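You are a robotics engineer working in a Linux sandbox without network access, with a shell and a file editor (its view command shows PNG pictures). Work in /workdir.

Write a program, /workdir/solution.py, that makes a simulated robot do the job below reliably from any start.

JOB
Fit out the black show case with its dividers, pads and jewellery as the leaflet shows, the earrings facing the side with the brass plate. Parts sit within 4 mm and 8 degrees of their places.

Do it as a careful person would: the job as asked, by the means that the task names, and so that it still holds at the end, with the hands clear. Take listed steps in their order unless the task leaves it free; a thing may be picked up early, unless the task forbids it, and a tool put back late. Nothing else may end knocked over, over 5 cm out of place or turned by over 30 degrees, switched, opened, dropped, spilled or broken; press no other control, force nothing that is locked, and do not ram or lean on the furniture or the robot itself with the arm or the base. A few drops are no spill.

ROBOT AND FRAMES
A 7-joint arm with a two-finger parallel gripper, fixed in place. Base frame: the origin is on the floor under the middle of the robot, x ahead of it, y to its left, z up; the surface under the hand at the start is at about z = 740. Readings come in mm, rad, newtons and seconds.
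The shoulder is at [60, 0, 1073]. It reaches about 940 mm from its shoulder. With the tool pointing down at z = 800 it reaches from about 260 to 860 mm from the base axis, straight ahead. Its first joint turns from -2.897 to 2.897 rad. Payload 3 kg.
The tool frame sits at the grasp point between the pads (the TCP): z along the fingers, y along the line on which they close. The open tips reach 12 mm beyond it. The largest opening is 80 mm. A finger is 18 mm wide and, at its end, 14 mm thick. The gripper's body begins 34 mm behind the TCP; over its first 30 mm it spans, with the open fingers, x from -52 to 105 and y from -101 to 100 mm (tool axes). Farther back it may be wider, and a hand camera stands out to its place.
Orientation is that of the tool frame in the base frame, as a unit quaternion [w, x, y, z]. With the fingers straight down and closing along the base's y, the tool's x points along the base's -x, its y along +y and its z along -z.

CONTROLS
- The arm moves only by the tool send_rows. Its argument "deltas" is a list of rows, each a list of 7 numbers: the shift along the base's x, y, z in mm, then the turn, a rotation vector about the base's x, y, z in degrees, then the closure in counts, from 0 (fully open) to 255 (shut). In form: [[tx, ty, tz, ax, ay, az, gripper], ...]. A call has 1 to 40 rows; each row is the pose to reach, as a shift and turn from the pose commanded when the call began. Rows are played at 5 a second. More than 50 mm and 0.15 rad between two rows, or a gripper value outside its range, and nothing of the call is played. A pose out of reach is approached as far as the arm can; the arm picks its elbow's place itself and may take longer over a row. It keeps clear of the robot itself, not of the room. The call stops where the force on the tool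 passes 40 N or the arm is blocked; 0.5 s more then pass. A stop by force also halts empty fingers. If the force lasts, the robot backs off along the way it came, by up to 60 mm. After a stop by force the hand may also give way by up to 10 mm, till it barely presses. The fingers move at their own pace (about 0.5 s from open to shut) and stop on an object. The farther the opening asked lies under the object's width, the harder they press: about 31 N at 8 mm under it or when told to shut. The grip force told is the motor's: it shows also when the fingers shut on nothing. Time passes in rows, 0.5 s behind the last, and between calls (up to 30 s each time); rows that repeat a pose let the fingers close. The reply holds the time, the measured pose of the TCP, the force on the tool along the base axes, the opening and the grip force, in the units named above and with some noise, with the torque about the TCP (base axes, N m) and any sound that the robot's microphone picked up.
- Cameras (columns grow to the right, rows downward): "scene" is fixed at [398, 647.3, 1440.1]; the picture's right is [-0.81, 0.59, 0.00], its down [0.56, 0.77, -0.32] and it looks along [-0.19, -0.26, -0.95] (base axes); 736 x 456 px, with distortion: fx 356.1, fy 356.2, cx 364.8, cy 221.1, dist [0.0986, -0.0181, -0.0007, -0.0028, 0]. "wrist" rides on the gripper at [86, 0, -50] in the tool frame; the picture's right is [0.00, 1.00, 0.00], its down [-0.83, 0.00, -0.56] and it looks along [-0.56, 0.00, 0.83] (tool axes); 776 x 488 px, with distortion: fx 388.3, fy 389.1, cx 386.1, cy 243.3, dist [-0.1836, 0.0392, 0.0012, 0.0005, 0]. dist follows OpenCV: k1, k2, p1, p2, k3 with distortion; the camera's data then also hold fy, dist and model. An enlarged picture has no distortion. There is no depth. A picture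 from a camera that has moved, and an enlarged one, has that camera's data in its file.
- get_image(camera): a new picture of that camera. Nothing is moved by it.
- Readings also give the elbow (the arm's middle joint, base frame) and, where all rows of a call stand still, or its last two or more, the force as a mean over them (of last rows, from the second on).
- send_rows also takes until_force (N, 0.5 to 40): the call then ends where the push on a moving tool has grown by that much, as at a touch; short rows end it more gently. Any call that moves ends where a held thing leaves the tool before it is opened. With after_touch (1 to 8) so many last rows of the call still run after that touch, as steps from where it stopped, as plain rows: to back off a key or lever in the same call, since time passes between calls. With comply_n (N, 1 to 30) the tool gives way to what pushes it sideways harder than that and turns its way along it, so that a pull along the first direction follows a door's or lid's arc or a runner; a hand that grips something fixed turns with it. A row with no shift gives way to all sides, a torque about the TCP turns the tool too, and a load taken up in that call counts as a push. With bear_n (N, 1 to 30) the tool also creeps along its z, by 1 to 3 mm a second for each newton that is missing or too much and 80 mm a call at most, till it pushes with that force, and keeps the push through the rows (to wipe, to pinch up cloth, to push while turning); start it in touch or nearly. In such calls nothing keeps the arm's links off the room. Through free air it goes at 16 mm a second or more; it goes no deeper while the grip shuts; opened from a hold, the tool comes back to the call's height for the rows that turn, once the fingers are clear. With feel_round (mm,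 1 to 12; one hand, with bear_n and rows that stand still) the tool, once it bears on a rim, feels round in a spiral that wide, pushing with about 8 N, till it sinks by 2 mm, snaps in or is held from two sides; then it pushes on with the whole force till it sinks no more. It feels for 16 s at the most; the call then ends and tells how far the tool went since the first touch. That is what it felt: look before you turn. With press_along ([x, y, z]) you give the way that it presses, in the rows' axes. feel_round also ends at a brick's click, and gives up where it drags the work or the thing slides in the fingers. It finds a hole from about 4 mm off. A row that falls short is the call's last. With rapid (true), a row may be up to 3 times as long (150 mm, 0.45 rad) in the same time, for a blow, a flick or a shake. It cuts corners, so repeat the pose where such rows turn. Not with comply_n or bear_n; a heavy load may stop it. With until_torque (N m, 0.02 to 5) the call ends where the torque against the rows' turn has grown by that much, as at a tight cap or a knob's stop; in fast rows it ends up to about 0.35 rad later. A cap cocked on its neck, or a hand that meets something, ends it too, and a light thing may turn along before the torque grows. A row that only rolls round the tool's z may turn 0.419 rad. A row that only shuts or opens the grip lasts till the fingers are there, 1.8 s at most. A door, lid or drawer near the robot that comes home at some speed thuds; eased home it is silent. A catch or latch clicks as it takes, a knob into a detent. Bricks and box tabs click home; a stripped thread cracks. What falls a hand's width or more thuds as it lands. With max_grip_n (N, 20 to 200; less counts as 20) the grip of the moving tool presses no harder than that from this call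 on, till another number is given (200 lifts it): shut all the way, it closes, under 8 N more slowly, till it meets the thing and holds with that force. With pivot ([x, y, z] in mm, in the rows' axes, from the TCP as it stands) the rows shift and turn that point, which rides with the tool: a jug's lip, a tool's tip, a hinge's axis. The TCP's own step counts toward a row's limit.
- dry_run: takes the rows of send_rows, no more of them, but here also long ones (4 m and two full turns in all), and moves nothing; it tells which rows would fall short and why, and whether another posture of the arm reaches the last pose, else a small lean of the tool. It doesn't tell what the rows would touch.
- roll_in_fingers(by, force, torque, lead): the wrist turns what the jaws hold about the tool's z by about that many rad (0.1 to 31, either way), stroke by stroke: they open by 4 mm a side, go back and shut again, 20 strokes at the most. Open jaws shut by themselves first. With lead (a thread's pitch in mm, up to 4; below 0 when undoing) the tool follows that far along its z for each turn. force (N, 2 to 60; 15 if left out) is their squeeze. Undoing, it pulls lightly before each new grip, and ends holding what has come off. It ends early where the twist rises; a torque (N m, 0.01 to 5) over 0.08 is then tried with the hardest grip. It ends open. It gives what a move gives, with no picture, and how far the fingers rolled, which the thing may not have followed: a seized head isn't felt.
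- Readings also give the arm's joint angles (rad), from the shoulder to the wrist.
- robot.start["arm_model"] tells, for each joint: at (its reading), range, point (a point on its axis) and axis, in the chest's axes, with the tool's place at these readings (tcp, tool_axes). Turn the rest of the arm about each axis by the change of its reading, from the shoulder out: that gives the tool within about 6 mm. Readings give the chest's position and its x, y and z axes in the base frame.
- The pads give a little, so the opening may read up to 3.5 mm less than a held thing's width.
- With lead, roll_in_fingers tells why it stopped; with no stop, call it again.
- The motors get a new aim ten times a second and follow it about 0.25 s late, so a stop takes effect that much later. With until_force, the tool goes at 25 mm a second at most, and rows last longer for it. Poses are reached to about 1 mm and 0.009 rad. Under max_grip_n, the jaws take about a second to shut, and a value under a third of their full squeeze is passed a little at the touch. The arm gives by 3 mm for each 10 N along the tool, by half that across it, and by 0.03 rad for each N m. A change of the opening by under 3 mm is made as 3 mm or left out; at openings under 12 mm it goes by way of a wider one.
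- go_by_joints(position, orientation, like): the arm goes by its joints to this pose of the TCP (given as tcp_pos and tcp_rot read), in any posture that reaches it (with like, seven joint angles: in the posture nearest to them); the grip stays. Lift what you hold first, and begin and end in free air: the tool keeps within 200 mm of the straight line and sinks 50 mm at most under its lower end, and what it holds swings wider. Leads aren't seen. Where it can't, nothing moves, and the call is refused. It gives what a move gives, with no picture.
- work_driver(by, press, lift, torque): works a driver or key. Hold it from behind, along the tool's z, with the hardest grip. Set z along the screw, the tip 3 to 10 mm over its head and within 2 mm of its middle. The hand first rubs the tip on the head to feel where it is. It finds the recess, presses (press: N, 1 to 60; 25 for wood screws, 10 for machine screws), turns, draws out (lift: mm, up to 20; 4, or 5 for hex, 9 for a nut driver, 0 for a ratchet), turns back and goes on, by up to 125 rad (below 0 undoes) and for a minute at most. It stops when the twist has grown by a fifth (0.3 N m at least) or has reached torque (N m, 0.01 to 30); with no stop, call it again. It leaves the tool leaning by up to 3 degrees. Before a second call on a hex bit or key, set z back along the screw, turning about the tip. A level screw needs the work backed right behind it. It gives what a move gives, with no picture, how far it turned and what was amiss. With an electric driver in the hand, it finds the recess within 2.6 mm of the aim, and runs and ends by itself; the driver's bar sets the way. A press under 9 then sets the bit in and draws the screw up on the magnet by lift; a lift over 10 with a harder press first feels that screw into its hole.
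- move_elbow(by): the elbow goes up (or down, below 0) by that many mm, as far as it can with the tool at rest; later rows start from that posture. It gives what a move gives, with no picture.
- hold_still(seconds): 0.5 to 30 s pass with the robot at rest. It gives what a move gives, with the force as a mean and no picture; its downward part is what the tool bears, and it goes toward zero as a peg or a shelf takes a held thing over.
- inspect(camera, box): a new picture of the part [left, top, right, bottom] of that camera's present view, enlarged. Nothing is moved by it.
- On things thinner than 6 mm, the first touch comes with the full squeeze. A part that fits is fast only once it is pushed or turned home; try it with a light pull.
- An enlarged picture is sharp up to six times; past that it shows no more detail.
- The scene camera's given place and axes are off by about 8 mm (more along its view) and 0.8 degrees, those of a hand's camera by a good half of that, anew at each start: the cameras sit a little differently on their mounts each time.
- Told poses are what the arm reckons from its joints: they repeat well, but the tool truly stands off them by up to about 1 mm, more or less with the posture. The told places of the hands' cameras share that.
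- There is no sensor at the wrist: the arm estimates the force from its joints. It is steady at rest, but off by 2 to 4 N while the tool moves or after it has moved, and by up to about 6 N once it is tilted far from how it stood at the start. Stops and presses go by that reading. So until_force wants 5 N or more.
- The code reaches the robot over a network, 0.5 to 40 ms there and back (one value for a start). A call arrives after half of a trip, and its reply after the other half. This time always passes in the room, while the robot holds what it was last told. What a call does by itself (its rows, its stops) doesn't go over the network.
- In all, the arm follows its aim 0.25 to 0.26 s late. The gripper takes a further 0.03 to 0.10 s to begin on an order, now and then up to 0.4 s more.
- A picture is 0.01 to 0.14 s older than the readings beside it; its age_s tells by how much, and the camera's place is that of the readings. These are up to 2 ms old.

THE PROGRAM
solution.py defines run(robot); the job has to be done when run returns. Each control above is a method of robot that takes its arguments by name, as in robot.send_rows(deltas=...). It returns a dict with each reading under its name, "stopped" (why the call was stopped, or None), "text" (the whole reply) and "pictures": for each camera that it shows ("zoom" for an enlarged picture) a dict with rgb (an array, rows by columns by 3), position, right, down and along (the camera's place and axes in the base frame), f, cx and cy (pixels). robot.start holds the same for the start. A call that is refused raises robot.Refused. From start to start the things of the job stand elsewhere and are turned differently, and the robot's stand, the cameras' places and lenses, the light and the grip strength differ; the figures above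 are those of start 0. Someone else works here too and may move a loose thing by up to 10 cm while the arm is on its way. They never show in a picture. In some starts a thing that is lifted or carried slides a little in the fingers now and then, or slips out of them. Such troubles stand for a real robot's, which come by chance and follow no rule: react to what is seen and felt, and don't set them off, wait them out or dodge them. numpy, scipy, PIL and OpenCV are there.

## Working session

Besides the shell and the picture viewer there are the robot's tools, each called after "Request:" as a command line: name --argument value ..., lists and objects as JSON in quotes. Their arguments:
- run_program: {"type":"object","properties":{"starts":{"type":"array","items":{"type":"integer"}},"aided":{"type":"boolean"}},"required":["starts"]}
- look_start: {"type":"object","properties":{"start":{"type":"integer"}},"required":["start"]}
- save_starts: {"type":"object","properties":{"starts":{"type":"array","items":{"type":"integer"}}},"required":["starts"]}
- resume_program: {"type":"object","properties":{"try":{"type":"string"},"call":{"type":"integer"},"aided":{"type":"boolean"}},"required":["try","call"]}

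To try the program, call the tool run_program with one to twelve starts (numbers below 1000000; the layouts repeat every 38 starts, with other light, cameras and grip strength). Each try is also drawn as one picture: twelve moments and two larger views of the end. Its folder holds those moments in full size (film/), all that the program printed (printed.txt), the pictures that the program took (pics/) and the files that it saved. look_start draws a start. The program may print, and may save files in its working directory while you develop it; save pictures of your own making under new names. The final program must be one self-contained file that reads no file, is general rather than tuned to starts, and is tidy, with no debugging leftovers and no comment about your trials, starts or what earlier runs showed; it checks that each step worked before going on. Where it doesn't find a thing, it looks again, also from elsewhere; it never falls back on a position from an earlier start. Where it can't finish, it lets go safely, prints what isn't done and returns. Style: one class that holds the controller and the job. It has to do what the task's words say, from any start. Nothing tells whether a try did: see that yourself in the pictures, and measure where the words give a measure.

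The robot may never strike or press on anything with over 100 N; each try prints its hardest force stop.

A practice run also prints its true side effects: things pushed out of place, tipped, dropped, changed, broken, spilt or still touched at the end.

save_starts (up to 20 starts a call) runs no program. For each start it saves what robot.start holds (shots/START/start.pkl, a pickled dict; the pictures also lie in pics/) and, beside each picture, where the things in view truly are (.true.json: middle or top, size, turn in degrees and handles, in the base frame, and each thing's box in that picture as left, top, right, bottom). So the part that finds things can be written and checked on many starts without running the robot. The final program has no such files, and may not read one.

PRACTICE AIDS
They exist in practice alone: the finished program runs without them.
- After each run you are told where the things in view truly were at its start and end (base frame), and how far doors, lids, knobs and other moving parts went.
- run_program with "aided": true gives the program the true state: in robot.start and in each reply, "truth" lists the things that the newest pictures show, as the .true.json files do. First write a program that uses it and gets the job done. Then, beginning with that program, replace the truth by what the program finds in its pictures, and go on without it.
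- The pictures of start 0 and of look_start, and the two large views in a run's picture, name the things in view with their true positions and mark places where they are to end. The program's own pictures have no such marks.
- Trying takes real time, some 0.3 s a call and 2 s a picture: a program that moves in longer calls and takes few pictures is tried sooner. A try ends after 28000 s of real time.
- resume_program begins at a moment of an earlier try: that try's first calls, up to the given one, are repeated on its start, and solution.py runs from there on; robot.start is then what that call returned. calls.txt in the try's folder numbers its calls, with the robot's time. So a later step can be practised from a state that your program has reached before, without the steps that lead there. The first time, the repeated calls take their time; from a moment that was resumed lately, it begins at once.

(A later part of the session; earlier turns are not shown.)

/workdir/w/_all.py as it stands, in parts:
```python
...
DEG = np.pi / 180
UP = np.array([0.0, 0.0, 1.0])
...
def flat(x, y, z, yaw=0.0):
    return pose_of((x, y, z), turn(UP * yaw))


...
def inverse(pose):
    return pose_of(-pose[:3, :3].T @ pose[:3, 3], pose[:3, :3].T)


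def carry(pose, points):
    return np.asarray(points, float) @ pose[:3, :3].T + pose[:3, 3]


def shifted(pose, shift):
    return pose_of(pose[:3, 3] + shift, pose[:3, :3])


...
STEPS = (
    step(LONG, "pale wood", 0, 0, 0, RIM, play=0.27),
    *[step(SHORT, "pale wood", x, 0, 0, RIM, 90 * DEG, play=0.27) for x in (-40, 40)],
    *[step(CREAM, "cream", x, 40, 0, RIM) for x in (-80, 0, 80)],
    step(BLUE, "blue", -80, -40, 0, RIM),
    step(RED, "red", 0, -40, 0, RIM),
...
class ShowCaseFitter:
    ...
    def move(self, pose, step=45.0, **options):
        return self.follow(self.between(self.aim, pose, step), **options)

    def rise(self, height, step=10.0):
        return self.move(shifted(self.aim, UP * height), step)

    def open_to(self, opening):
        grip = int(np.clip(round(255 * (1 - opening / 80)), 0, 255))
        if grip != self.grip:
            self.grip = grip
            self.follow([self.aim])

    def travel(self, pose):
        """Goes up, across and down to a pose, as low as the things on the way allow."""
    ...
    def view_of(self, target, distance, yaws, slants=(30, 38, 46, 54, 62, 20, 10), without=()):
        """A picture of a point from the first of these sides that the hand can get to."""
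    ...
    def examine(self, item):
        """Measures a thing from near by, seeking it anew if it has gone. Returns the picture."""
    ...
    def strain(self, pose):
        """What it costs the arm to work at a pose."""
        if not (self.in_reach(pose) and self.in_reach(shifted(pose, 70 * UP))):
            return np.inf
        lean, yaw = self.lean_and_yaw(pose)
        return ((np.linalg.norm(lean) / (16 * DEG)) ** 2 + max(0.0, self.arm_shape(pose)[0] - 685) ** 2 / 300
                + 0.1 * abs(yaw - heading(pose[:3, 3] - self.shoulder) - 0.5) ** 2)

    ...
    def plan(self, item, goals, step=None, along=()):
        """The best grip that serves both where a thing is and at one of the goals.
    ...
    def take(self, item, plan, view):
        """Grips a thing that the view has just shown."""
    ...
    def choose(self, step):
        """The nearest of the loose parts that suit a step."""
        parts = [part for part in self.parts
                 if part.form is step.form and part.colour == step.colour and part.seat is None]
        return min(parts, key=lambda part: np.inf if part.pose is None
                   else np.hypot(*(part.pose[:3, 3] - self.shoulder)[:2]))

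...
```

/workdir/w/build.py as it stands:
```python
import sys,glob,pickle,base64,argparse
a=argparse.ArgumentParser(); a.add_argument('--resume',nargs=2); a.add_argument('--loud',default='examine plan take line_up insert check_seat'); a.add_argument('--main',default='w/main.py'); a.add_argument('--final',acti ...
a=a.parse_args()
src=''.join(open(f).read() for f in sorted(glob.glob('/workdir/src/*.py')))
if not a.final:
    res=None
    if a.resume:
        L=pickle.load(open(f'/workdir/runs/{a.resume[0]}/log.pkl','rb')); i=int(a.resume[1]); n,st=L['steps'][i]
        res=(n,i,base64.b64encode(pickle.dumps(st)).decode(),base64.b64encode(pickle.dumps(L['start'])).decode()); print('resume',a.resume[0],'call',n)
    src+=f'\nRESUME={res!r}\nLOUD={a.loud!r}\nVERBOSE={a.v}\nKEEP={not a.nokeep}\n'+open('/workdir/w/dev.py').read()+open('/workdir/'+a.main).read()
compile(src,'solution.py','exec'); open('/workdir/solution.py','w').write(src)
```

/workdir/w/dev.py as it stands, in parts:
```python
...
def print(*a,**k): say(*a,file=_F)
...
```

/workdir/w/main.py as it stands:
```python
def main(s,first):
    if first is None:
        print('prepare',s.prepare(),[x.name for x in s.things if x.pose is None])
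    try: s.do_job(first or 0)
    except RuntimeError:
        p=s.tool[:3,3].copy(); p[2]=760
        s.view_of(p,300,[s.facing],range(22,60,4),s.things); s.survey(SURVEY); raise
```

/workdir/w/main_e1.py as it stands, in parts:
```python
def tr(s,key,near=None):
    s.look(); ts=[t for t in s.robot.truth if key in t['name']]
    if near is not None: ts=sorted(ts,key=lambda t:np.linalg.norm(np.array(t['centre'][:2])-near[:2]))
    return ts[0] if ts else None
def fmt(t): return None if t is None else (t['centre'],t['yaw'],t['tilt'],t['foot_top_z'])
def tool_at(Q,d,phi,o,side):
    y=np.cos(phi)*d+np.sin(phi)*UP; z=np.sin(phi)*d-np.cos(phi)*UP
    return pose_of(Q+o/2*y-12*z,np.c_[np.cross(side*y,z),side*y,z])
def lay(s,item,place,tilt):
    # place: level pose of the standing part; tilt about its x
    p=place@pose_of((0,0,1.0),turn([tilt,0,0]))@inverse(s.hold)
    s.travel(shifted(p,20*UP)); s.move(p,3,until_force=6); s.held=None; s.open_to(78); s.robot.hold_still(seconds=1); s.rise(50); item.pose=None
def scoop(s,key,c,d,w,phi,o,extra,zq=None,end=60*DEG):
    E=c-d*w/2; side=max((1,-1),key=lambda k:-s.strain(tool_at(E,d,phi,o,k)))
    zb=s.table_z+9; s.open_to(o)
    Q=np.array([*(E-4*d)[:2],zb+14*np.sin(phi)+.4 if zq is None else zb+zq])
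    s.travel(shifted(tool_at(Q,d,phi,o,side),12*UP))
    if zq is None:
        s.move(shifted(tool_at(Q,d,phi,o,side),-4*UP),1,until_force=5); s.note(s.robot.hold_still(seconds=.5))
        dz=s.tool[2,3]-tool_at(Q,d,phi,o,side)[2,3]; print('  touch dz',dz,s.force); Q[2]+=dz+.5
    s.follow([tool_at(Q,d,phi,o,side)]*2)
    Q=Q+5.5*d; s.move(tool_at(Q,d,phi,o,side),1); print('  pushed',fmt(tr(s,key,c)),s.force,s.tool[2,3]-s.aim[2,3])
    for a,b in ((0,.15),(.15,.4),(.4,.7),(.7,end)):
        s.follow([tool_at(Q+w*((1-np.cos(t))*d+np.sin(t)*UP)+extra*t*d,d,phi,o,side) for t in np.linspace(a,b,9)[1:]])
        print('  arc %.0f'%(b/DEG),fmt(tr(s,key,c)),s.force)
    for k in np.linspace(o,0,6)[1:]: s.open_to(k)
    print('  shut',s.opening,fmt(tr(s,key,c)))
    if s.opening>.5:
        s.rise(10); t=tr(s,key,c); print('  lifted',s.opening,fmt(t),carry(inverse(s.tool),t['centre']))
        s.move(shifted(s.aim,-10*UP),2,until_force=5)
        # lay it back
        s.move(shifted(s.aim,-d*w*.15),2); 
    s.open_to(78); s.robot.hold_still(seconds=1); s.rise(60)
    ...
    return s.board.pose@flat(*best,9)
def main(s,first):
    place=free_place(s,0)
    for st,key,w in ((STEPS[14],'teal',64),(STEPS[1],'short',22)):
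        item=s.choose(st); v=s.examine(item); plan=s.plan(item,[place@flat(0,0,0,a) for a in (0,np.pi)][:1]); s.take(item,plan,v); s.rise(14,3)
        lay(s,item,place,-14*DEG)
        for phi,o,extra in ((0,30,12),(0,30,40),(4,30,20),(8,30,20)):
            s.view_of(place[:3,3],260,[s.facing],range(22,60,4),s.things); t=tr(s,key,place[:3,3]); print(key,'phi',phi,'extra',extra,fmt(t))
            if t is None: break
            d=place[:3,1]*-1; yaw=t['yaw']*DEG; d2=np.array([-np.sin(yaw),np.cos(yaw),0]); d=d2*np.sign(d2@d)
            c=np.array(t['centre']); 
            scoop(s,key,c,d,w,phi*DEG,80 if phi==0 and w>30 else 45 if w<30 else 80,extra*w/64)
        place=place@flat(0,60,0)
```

Request:
resume_program --try "017_start161" --call 32 --aided true

```text
start 161: the program ran to its end; ended at 432 s after 324 calls; force stops 0; side effects: none; picture: runs/018_start161/film.png
truly, at the start (base frame, mm): black show case middle [578.0, 285.0, 764.0], turned -45.0 degrees; long divider middle [478.0, 186.0, 765.0], turned -45.0 degrees; short divider middle [453.0, 161.0, 765.0], turned -45.0 degrees; short divider middle [429.0, 137.0, 765.0], turned -45.0 degrees; cream slotted pad middle [493.0, 468.0, 758.0], turned -132.0 degrees; pink earring card middle [867.0, 58.0, 785.0], turned -45.0 degrees; cream slotted pad middle [435.0, 560.0, 758.0], turned 33.0 degrees; black earring card middle [748.0, 178.0, 785.0], turned -45.0 degrees; cream slotted pad middle [391.0, 381.0, 758.0], turned -45.0 degrees; teal earring card middle [807.0, 118.0, 785.0], turned -45.0 degrees; blue finger pad middle [271.0, 558.0, 770.0], turned 124.0 degrees; gold band ring middle [176.0, 380.0, 753.0], turned 175.0 degrees; narrow gold bangle middle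 [299.0, 335.0, 755.0], turned -102.0 degrees; blue finger pad middle [699.0, 105.0, 770.0], turned 59.0 degrees; silver band ring middle [344.0, 247.0, 753.0], turned 98.0 degrees; narrow silver bangle middle [670.0, -112.0, 755.0], turned -77.0 degrees
truly, at the end (base frame, mm): black show case middle [578.0, 285.0, 764.0], turned -45.0 degrees; long divider middle [478.0, 186.0, 765.0], turned -45.0 degrees; short divider middle [453.0, 161.0, 765.0], turned -46.0 degrees; short divider middle [662.0, 51.0, 751.0], turned 135.0 degrees; cream slotted pad middle [493.0, 468.0, 758.0], turned -132.0 degrees; pink earring card middle [867.0, 57.0, 785.0], turned -45.0 degrees; cream slotted pad middle [435.0, 560.0, 758.0], turned 33.0 degrees; black earring card middle [747.0, 178.0, 785.0], turned -45.0 degrees; cream slotted pad middle [391.0, 381.0, 758.0], turned -45.0 degrees; teal earring card middle [626.0, 14.0, 752.0], turned -45.0 degrees; blue finger pad middle [271.0, 558.0, 770.0], turned 124.0 degrees; gold band ring middle [176.0, 380.0, 753.0], turned 175.0 degrees; narrow gold bangle middle [299.0, 335.0, 755.0], turned -102.0 degrees; blue finger pad middle [709.0, 112.0, 770.0], turned 58.0 degrees; silver band ring middle [344.0, 247.0, 753.0], turned 98.0 degrees; narrow silver bangle middle [670.0, -112.0, 755.0], turned -77.0 degrees
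seated 0 real 300
```

```bash
cd /workdir; cut -c1-200 runs/018_start161/dev.txt
```

```text
place (225, -110) 95.28367373514953
   take teal card plan(c0.5 lean 0/0 yaw -45/-45 open 22) -> True card:0.94 open 1.0 v1
teal phi 0 extra 12 ([634.0, 23.0, 752.0], -45.0, 90, [749.0, 754.0])
   ! call 58 stopped in row 15: touch F [0.4, -0.1, 0.9] open 78.5 at [631.2, 20.2, 761.4] 
  touch dz 0.25987106065360877 [ 0.3 -0.2  0.8]
  pushed ([632.0, 21.0, 752.0], -45.0, 90, [749.0, 754.0]) [ 0.7  1.  -1.3] 0.0
  arc 9 ([632.0, 21.0, 752.0], -45.0, 90, [749.0, 754.0]) [ 1.7 -0.4 -1. ]
  arc 23 ([632.0, 21.0, 752.0], -45.0, 90, [749.0, 754.0]) [ 1.2  0.  -2.8]
  arc 40 ([632.0, 21.0, 752.0], -45.0, 90, [749.0, 754.0]) [ 1.7  0.5 -2.2]
  arc 60 ([632.0, 21.0, 752.0], -45.0, 90, [749.0, 754.0]) [2.6 0.  0.2]
  shut 0.0 ([632.0, 21.0, 752.0], -45.0, 90, [749.0, 754.0])
teal phi 0 extra 40 ([632.0, 21.0, 752.0], -45.0, 90, [749.0, 754.0])
   ! call 94 stopped in row 16: touch F [0.7, -0.2, 0.0] open 77.9 at [628.7, 18.8, 761.5] 
  touch dz 0.3598710606536315 [ 0.9 -0.3 -0.5]
  pushed ([630.0, 19.0, 752.0], -45.0, 90, [749.0, 754.0]) [ 1.6 -0.7 -1.2] -0.5
  arc 9 ([629.0, 18.0, 752.0], -45.0, 90, [749.0, 754.0]) [ 0.9 -1.1 -3.1]
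  arc 23 ([629.0, 18.0, 752.0], -45.0, 90, [749.0, 754.0]) [ 2.   1.  -2.1]
  arc 40 ([629.0, 18.0, 752.0], -45.0, 90, [749.0, 754.0]) [ 2.1  1.8 -2.2]
  arc 60 ([629.0, 18.0, 752.0], -45.0, 90, [749.0, 754.0]) [ 1.6  0.7 -0.8]
  shut 0.0 ([629.0, 18.0, 752.0], -45.0, 90, [749.0, 754.0])
teal phi 4 extra 20 ([629.0, 18.0, 752.0], -45.0, 90, [749.0, 754.0])
   ! call 130 stopped in row 15: touch F [-0.4, 0.0, 2.0] open 78.5 at [627.4, 15.2, 765.1] 
  touch dz 0.22225287535297866 [-0.2  0.1  1.8]
  pushed ([627.0, 16.0, 752.0], -45.0, 90, [749.0, 754.0]) [ 0.3  0.5 -1.2] 0.10000000000002274
  arc 9 ([627.0, 16.0, 752.0], -45.0, 90, [749.0, 754.0]) [ 0.5  0.1 -2.1]
  arc 23 ([627.0, 16.0, 752.0], -45.0, 90, [749.0, 754.0]) [ 1.1  0.7 -1.2]
  arc 40 ([627.0, 16.0, 752.0], -45.0, 90, [749.0, 754.0]) [ 1.   0.7 -0.5]
  arc 60 ([627.0, 16.0, 752.0], -45.0, 90, [749.0, 754.0]) [ 0.8 -0.2 -0.8]
  shut 0.0 ([627.0, 16.0, 752.0], -45.0, 90, [749.0, 754.0])
teal phi 8 extra 20 ([627.0, 16.0, 752.0], -45.0, 90, [749.0, 754.0])
   ! call 166 stopped in row 14: touch F [-0.6, -2.0, 0.5] open 78.2 at [625.4, 15.0, 768.8] 
  touch dz 0.3613067839113455 [-0.5 -2.   0.6]
  pushed ([627.0, 16.0, 752.0], -45.0, 90, [749.0, 754.0]) [ 1.  -1.2 -0.5] -0.10000000000002274
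  arc 9 ([627.0, 16.0, 752.0], -45.0, 90, [749.0, 754.0]) [-0.9  1.7 -2.1]
  arc 23 ([627.0, 16.0, 752.0], -45.0, 90, [749.0, 754.0]) [ 1.3  0.1 -1.8]
  arc 40 ([627.0, 16.0, 752.0], -45.0, 90, [749.0, 754.0]) [ 1.9  0.4 -1.2]
  arc 60 ([627.0, 16.0, 752.0], -45.0, 90, [749.0, 754.0]) [ 1.1  0.1 -2.4]
  shut 0.0 ([627.0, 16.0, 752.0], -45.0, 90, [749.0, 754.0])
      elbow -87.4
      elbow -87.4 P(379.1 89.0 917.7 y-135.19 t167.9) P(379.0 89.0 917.4 y-135.20 t168.2)
   take pale wood short plan(c0.8 lean 0/0 yaw 135/-45 open 16) -> True shor:0.96 open 3.3 v35
   ! call 208 stopped in row 7: touch F [-0.1, -1.1, -0.5] open 3.3 at [648.1, 58.4, 773.4] 
      elbow 147
      elbow 46.7 P(649.4 38.5 935.4 y-136.06 t167.6) P(649.2 39.4 935.3 y-135.83 t167.8)
short phi 0 extra 12 ([665.0, 53.0, 751.0], 135.0, 90, [749.0, 753.0])
   ! call 221 stopped in row 11: touch F [-0.8, 0.8, 1.7] open 45.2 at [660.1, 47.7, 766.7] 
  touch dz 5.559871060653677 [-0.6  0.8  1.4]
  pushed ([665.0, 53.0, 751.0], 135.0, 90, [749.0, 753.0]) [ 1.8 -0.5  0.7] -0.40000000000009095
  arc 9 ([665.0, 53.0, 751.0], 135.0, 90, [749.0, 753.0]) [ 0.7  0.8 -2.5]
  arc 23 ([665.0, 53.0, 751.0], 135.0, 90, [749.0, 753.0]) [ 0.6  0.2 -2.6]
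  arc 40 ([665.0, 53.0, 751.0], 135.0, 90, [749.0, 753.0]) [-0.2 -0.1 -0.4]
  arc 60 ([665.0, 53.0, 751.0], 135.0, 90, [749.0, 753.0]) [ 2.4 -0.8 -2.6]
  shut 0.0 ([665.0, 53.0, 751.0], 135.0, 90, [749.0, 753.0])
short phi 0 extra 40 ([665.0, 53.0, 751.0], 135.0, 90, [749.0, 753.0])
   ! call 257 stopped in row 10: touch F [1.2, -0.6, 2.1] open 44.9 at [659.6, 47.2, 766.3] 
  touch dz 5.159871060653586 [ 1.6 -0.7  1.9]
  pushed ([665.0, 53.0, 751.0], 135.0, 90, [749.0, 753.0]) [ 1.8  2.2 -2.6] 0.0
  arc 9 ([665.0, 53.0, 751.0], 135.0, 90, [749.0, 753.0]) [ 0.7  1.3 -2.6]
  arc 23 ([665.0, 53.0, 751.0], 135.0, 90, [749.0, 753.0]) [ 0.8  1.1 -0.9]
  arc 40 ([665.0, 53.0, 751.0], 135.0, 90, [749.0, 753.0]) [-0.5 -0.5 -0.9]
  arc 60 ([665.0, 53.0, 751.0], 135.0, 90, [749.0, 753.0]) [-0.7  0.5 -0.9]
  shut 0.0 ([665.0, 53.0, 751.0], 135.0, 90, [749.0, 753.0])
short phi 4 extra 20 ([665.0, 53.0, 751.0], 135.0, 90, [749.0, 753.0])
   ! call 293 stopped in row 16: touch F [-0.2, -1.0, 1.9] open 44.6 at [660.4, 49.0, 764.4] 
  touch dz 0.7429911658750825 [-0.1 -1.   1.6]
  pushed ([664.0, 52.0, 751.0], 135.0, 90, [749.0, 753.0]) [ 0.4  2.2 -1.6] 0.39999999999997726
  arc 9 ([662.0, 51.0, 751.0], 135.0, 90, [749.0, 753.0]) [ 0.8  0.3 -2.4]
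  arc 23 ([662.0, 51.0, 751.0], 135.0, 90, [749.0, 753.0]) [ 2.2  1.1 -1.4]
  arc 40 ([662.0, 51.0, 751.0], 135.0, 90, [749.0, 753.0]) [ 0.3  1.  -0.5]
  arc 60 ([662.0, 51.0, 751.0], 135.0, 90, [749.0, 753.0]) [ 2.2  0.2 -1.6]
  shut 0.0 ([662.0, 51.0, 751.0], 135.0, 90, [749.0, 753.0])
short phi 8 extra 20 ([662.0, 51.0, 751.0], 135.0, 90, [749.0, 753.0])
   ! call 329 stopped in row 13: touch F [0.5, 0.1, 1.1] open 44.9 at [658.1, 46.6, 768.2] 
  touch dz 2.096836050712568 [0.9 0.2 0.8]
  pushed ([662.0, 51.0, 751.0], 135.0, 90, [749.0, 753.0]) [-0.1 -0.7  1.7] 0.0
  arc 9 ([662.0, 51.0, 751.0], 135.0, 90, [749.0, 753.0]) [ 1.5  1.3 -0.4]
  arc 23 ([662.0, 51.0, 751.0], 135.0, 90, [749.0, 753.0]) [ 0.9  0.  -1.3]
  arc 40 ([662.0, 51.0, 751.0], 135.0, 90, [749.0, 753.0]) [ 1.2 -0.1 -0.8]
  arc 60 ([662.0, 51.0, 751.0], 135.0, 90, [749.0, 753.0]) [ 1.8 -0.8 -0.6]
  shut 0.0 ([662.0, 51.0, 751.0], 135.0, 90, [749.0, 753.0])
end t 432 real 300
```

```bash
cd /workdir; python - <<'EOF'
s=open('w/main_e1.py').read()
s=s[:s.index('def main(')]+'''
def nudge(s,key,c,d,w,want):
    # push the far edge so that the near edge overhangs by want
    over=-170-carry(inverse(s.board.pose),c-d*w/2)[1]; print('  overhang',over)
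    if over<want-1.5:
        Q=np.array([*(c+d*(w/2+4))[:2],s.table_z+9.8]); side=max((1,-1),key=lambda k:-s.strain(tool_at(Q,-d,0,4,k)))
        s.open_to(79); s.travel(shifted(tool_at(Q,-d,0,79,side),10*UP)); s.move(tool_at(Q,-d,0,79,side),2); s.move(tool_at(Q-d*(4+want-over-.5),-d,0,79,side),2); s.move(shifted(s.aim,2*d)); s.rise(40)
def main(s,first):
    for st,key,w,x,yaw in ((STEPS[14],'teal',64,180,np.pi),(STEPS[13],'black e',64,270,0),(STEPS[1],'short',22,-160,0)):
        place=s.board.pose@flat(x,-170+w-8,9,yaw)
        item=s.choose(st); v=s.examine(item); plan=s.plan(item,[place]); s.take(item,plan,v); s.rise(14,3)
        lay(s,item,place,(14 if yaw==0 else -14)*DEG)
        for phi,o,extra in ((25,50,12),(15,50,12),(15,50,35),(8,70,20)):
            for k in range(2):
                s.view_of(place[:3,3],260,[s.facing],range(22,60,4),s.things); t=tr(s,key,place[:3,3]); print(key,'phi',phi,'extra',extra,fmt(t))
                if t is None: break
                d=s.board.pose[:3,1]; yaw=t['yaw']*DEG; d2=np.array([-np.sin(yaw),np.cos(yaw),0]); d=d2*np.sign(d2@d)
                c=np.array(t['centre'])
                if k==0: nudge(s,key,c,d,w,7)
            if t is None or t['foot_top_z'][0]<746: break
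            scoop(s,key,c,d,w,phi*DEG,o,extra*w/64,zq=-9+14*np.sin(phi*DEG)+1.3,end=(75-phi)*DEG)
'''
s=s.replace("Q=Q+5.5*d;","Q=Q+(4.5 if zq is None else 4.5-zq*np.tan(phi))*d;")
open('w/main_e2.py','w').write(s)
EOF
python w/build.py --main w/main_e2.py --resume 017_start161 0 --loud "take"
```

```text
resume 017_start161 call 32
```

Request:
resume_program --try "017_start161" --call 32 --aided true

```text
start 161: the program ran to its end; ended at 540 s after 422 calls; force stops 0; side effects: none; picture: runs/019_start161/film.png
truly, at the start (base frame, mm): black show case middle [578.0, 285.0, 764.0], turned -45.0 degrees; long divider middle [478.0, 186.0, 765.0], turned -45.0 degrees; short divider middle [453.0, 161.0, 765.0], turned -45.0 degrees; short divider middle [429.0, 137.0, 765.0], turned -45.0 degrees; cream slotted pad middle [493.0, 468.0, 758.0], turned -132.0 degrees; pink earring card middle [867.0, 58.0, 785.0], turned -45.0 degrees; cream slotted pad middle [435.0, 560.0, 758.0], turned 33.0 degrees; black earring card middle [748.0, 178.0, 785.0], turned -45.0 degrees; cream slotted pad middle [391.0, 381.0, 758.0], turned -45.0 degrees; teal earring card middle [807.0, 118.0, 785.0], turned -45.0 degrees; blue finger pad middle [271.0, 558.0, 770.0], turned 124.0 degrees; gold band ring middle [176.0, 380.0, 753.0], turned 175.0 degrees; narrow gold bangle middle [299.0, 335.0, 755.0], turned -102.0 degrees; blue finger pad middle [699.0, 105.0, 770.0], turned 59.0 degrees; silver band ring middle [344.0, 247.0, 753.0], turned 98.0 degrees; narrow silver bangle middle [670.0, -112.0, 755.0], turned -77.0 degrees
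truly, at the end (base frame, mm): black show case middle [578.0, 285.0, 764.0], turned -45.0 degrees; long divider middle [478.0, 186.0, 765.0], turned -45.0 degrees; short divider middle [454.0, 162.0, 765.0], turned -45.0 degrees; short divider middle [300.0, 235.0, 751.0], turned 135.0 degrees; cream slotted pad middle [493.0, 468.0, 758.0], turned -132.0 degrees; pink earring card middle [867.0, 58.0, 785.0], turned -45.0 degrees; cream slotted pad middle [435.0, 560.0, 758.0], turned 33.0 degrees; black earring card middle [624.0, -51.0, 752.0], turned -45.0 degrees; cream slotted pad middle [391.0, 381.0, 758.0], turned -45.0 degrees; teal earring card middle [558.0, 13.0, 752.0], turned 135.0 degrees; blue finger pad middle [271.0, 558.0, 770.0], turned 124.0 degrees; gold band ring middle [176.0, 380.0, 753.0], turned 175.0 degrees; narrow gold bangle middle [299.0, 335.0, 755.0], turned -102.0 degrees; blue finger pad middle [699.0, 105.0, 770.0], turned 59.0 degrees; silver band ring middle [344.0, 247.0, 753.0], turned 98.0 degrees; narrow silver bangle middle [670.0, -112.0, 755.0], turned -77.0 degrees
EXC Refused('row 1 steps farther than a row can; nothing moved')
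seated 0 real 264
```

```bash
cd /workdir; cut -c1-200 runs/019_start161/dev.txt | grep -v elbow
```

```text
   take teal card plan(c0.8 lean 0/0 yaw 135/-45 open 22) -> True card:0.94 open 1.0 v1
teal phi 25 extra 12 ([556.0, 9.0, 752.0], 135.0, 90, [749.0, 754.0])
  overhang 6.762144058951833
teal phi 25 extra 12 ([556.0, 9.0, 752.0], 135.0, 90, [749.0, 754.0])
  pushed ([556.0, 9.0, 752.0], 135.0, 90, [749.0, 754.0]) [-1.5 -1.6 -1.1] -0.39793459167344736
  arc 9 ([557.0, 11.0, 752.0], 135.0, 90, [749.0, 754.0]) [-0.2 -2.9 -1.3]
  arc 23 ([557.0, 11.0, 752.0], 135.0, 90, [749.0, 754.0]) [ 0.7 -1.4 -1.8]
  arc 40 ([557.0, 11.0, 752.0], 135.0, 90, [749.0, 754.0]) [ 0.3 -1.9 -2.7]
  arc 50 ([557.0, 11.0, 752.0], 135.0, 90, [749.0, 754.0]) [ 0.9 -1.7 -1.3]
  shut 0.0 ([557.0, 11.0, 752.0], 135.0, 90, [749.0, 754.0])
teal phi 15 extra 12 ([557.0, 11.0, 752.0], 135.0, 90, [749.0, 754.0])
  overhang 4.6434235638784
teal phi 15 extra 12 ([555.0, 9.0, 752.0], 135.0, 90, [749.0, 754.0])
  pushed ([556.0, 9.0, 752.0], 135.0, 90, [749.0, 754.0]) [ 0.6 -0.9  0.2] 0.3748183861864618
  arc 9 ([558.0, 11.0, 752.0], 135.0, 90, [749.0, 754.0]) [-0.9 -1.2 -2.4]
  arc 23 ([558.0, 11.0, 752.0], 135.0, 90, [749.0, 754.0]) [ 0.9 -1.7 -1.6]
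  arc 40 ([558.0, 11.0, 752.0], 135.0, 90, [749.0, 754.0]) [ 0.2 -1.4 -1.5]
  arc 60 ([558.0, 11.0, 752.0], 135.0, 90, [749.0, 754.0]) [-1.5 -1.2 -0.9]
  shut 0.0 ([558.0, 11.0, 752.0], 135.0, 90, [749.0, 754.0])
teal phi 15 extra 35 ([558.0, 11.0, 752.0], 135.0, 90, [749.0, 754.0])
  overhang 3.933737205769262
teal phi 15 extra 35 ([556.0, 10.0, 752.0], 135.0, 90, [749.0, 754.0])
  pushed ([557.0, 11.0, 752.0], 135.0, 90, [749.0, 754.0]) [ 0.3  0.  -0.7] -0.1251816138135382
  arc 9 ([560.0, 14.0, 752.0], 135.0, 90, [749.0, 754.0]) [ 1.9 -2.9 -1.7]
  arc 23 ([560.0, 14.0, 752.0], 135.0, 90, [749.0, 754.0]) [ 0.1  0.2 -1.3]
  arc 40 ([560.0, 14.0, 752.0], 135.0, 90, [749.0, 754.0]) [ 0.7 -1.3 -1.7]
  arc 60 ([560.0, 14.0, 752.0], 135.0, 90, [749.0, 754.0]) [ 0.4 -1.4 -1.8]
  shut 0.0 ([560.0, 14.0, 752.0], 135.0, 90, [749.0, 754.0])
teal phi 8 extra 20 ([560.0, 14.0, 752.0], 135.0, 90, [749.0, 754.0])
  overhang 0.40081328410451533
teal phi 8 extra 20 ([556.0, 9.0, 752.0], 135.0, 90, [749.0, 754.0])
  pushed ([556.0, 10.0, 752.0], 135.0, 90, [749.0, 754.0]) [ 0.9 -1.1  0. ] -0.04282771128839613
  arc 9 ([558.0, 13.0, 752.0], 135.0, 90, [749.0, 754.0]) [ 0.4 -1.6 -3. ]
  arc 23 ([558.0, 13.0, 752.0], 135.0, 90, [749.0, 754.0]) [-0.1  1.1 -1.5]
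  arc 40 ([558.0, 13.0, 752.0], 135.0, 90, [749.0, 754.0]) [-0.8 -2.1 -0.1]
  arc 67 ([558.0, 13.0, 752.0], 135.0, 90, [749.0, 754.0]) [ 1.1 -1.  -1.4]
  shut 0.0 ([558.0, 13.0, 752.0], 135.0, 90, [749.0, 754.0])
   take black card plan(c0.5 lean 0/0 yaw -45/-45 open 22) -> True card:0.91 open 1.0 v43
black e phi 25 extra 12 ([620.0, -54.0, 752.0], -45.0, 90, [749.0, 754.0])
  overhang 5.726792454346537
black e phi 25 extra 12 ([620.0, -54.0, 752.0], -45.0, 90, [749.0, 754.0])
  pushed ([620.0, -54.0, 752.0], -45.0, 90, [749.0, 754.0]) [ 0.3 -1.7 -1.3] 0.3020654083265981
  arc 9 ([622.0, -51.0, 752.0], -45.0, 90, [749.0, 754.0]) [ 0.9 -1.9 -1.4]
  arc 23 ([622.0, -51.0, 752.0], -45.0, 90, [749.0, 754.0]) [ 1.1 -2.1 -0.2]
  arc 40 ([622.0, -51.0, 752.0], -45.0, 90, [749.0, 754.0]) [ 1.  -0.8 -0.8]
  arc 50 ([622.0, -51.0, 752.0], -45.0, 90, [749.0, 754.0]) [ 0.5 -1.3  0.1]
  shut 0.0 ([622.0, -51.0, 752.0], -45.0, 90, [749.0, 754.0])
black e phi 15 extra 12 ([622.0, -51.0, 752.0], -45.0, 90, [749.0, 754.0])
  overhang 2.1938685326817904
black e phi 15 extra 12 ([619.0, -55.0, 752.0], -45.0, 90, [749.0, 754.0])
  pushed ([619.0, -55.0, 752.0], -45.0, 90, [749.0, 754.0]) [ 0.  -2.6 -2.2] 0.07481838618639358
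  arc 9 ([622.0, -52.0, 752.0], -45.0, 90, [749.0, 754.0]) [ 0.8 -1.1 -3. ]
  arc 23 ([622.0, -52.0, 752.0], -45.0, 90, [749.0, 754.0]) [ 0.5 -1.7 -1.8]
  arc 40 ([622.0, -52.0, 752.0], -45.0, 90, [749.0, 754.0]) [ 1.1 -0.4 -1.1]
  arc 60 ([622.0, -52.0, 752.0], -45.0, 90, [749.0, 754.0]) [-0.5 -0.8 -0.7]
  shut 0.0 ([622.0, -52.0, 752.0], -45.0, 90, [749.0, 754.0])
black e phi 15 extra 35 ([622.0, -52.0, 752.0], -45.0, 90, [749.0, 754.0])
  overhang 2.898385601163966
black e phi 15 extra 35 ([620.0, -55.0, 752.0], -45.0, 90, [749.0, 754.0])
  pushed ([620.0, -55.0, 752.0], -45.0, 90, [749.0, 754.0]) [ 0.1 -0.9 -1.4] 0.7748183861864391
  arc 9 ([626.0, -50.0, 752.0], -45.0, 90, [749.0, 754.0]) [ 1.5  0.6 -2.3]
  arc 23 ([626.0, -50.0, 752.0], -45.0, 90, [749.0, 754.0]) [ 0.2 -2.  -1.6]
  arc 40 ([626.0, -50.0, 752.0], -45.0, 90, [749.0, 754.0]) [ 0.9 -0.9 -1.1]
  arc 60 ([626.0, -50.0, 752.0], -45.0, 90, [749.0, 754.0]) [ 0.7 -0.6 -0.8]
  shut 0.0 ([626.0, -50.0, 752.0], -45.0, 90, [749.0, 754.0])
black e phi 8 extra 20 ([626.0, -50.0, 752.0], -45.0, 90, [749.0, 754.0])
  overhang -1.3493939682367682
black e phi 8 extra 20 ([620.0, -56.0, 752.0], -45.0, 90, [749.0, 754.0])
  pushed ([620.0, -55.0, 752.0], -45.0, 90, [749.0, 754.0]) [-1.6 -1.4 -0.2] 0.35717228871158113
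  arc 9 ([623.0, -52.0, 752.0], -45.0, 90, [749.0, 754.0]) [ 0.7 -0.8 -2.4]
  arc 23 ([624.0, -51.0, 752.0], -45.0, 90, [749.0, 754.0]) [ 0.5 -1.2 -3.5]
  arc 40 ([624.0, -51.0, 752.0], -45.0, 90, [749.0, 754.0]) [ 0.3 -1.9 -2.2]
  arc 67 ([624.0, -51.0, 752.0], -45.0, 90, [749.0, 754.0]) [ 1.2 -2.6 -2. ]
  shut 0.0 ([624.0, -51.0, 752.0], -45.0, 90, [749.0, 754.0])
   take pale wood short plan(c1.0 lean 0/0 yaw 135/-45 open 16) -> True shor:0.93 open 3.3 v85
short phi 25 extra 12 ([300.0, 235.0, 751.0], 135.0, 90, [749.0, 753.0])
  overhang 8.222131342037528
short phi 25 extra 12 ([300.0, 235.0, 751.0], 135.0, 90, [749.0, 753.0])
   travel P(301.8 236.8 780.4 y135.00 t155.0) -> False   v89
Traceback (most recent call last):
  File "solution.py", line 1549, in run
    try: main(s,RESUME[1] if RESUME else None)
         ~~~~^^^^^^^^^^^^^^^^^^^^^^^^^^^^^^^^^
  File "solution.py", line 1612, in main
    scoop(s,key,c,d,w,phi*DEG,o,extra*w/64,zq=-9+14*np.sin(phi*DEG)+1.3,end=(75-phi)*DEG)
    ~~~~~^^^^^^^^^^^^^^^^^^^^^^^^^^^^^^^^^^^^^^^^^^^^^^^^^^^^^^^^^^^^^^^^^^^^^^^^^^^^^^^^
  File "solution.py", line 1575, in scoop
    s.follow([tool_at(Q,d,phi,o,side)]*2)
    ~~~~~~~~^^^^^^^^^^^^^^^^^^^^^^^^^^^^^
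  File "solution.py", line 778, in follow
    reply = self.robot.send_rows(deltas=self.rows(part), **options)
  File "solution.py", line 1492, in g
    s.n+=1; r=f(**kw); s.t=r.get('t',s.t); s.q=r.get('joint angles',getattr(s,'q',None))
              ~^^^^^^
Refused: row 1 steps farther than a row can; nothing moved
end t 540 real 264
```

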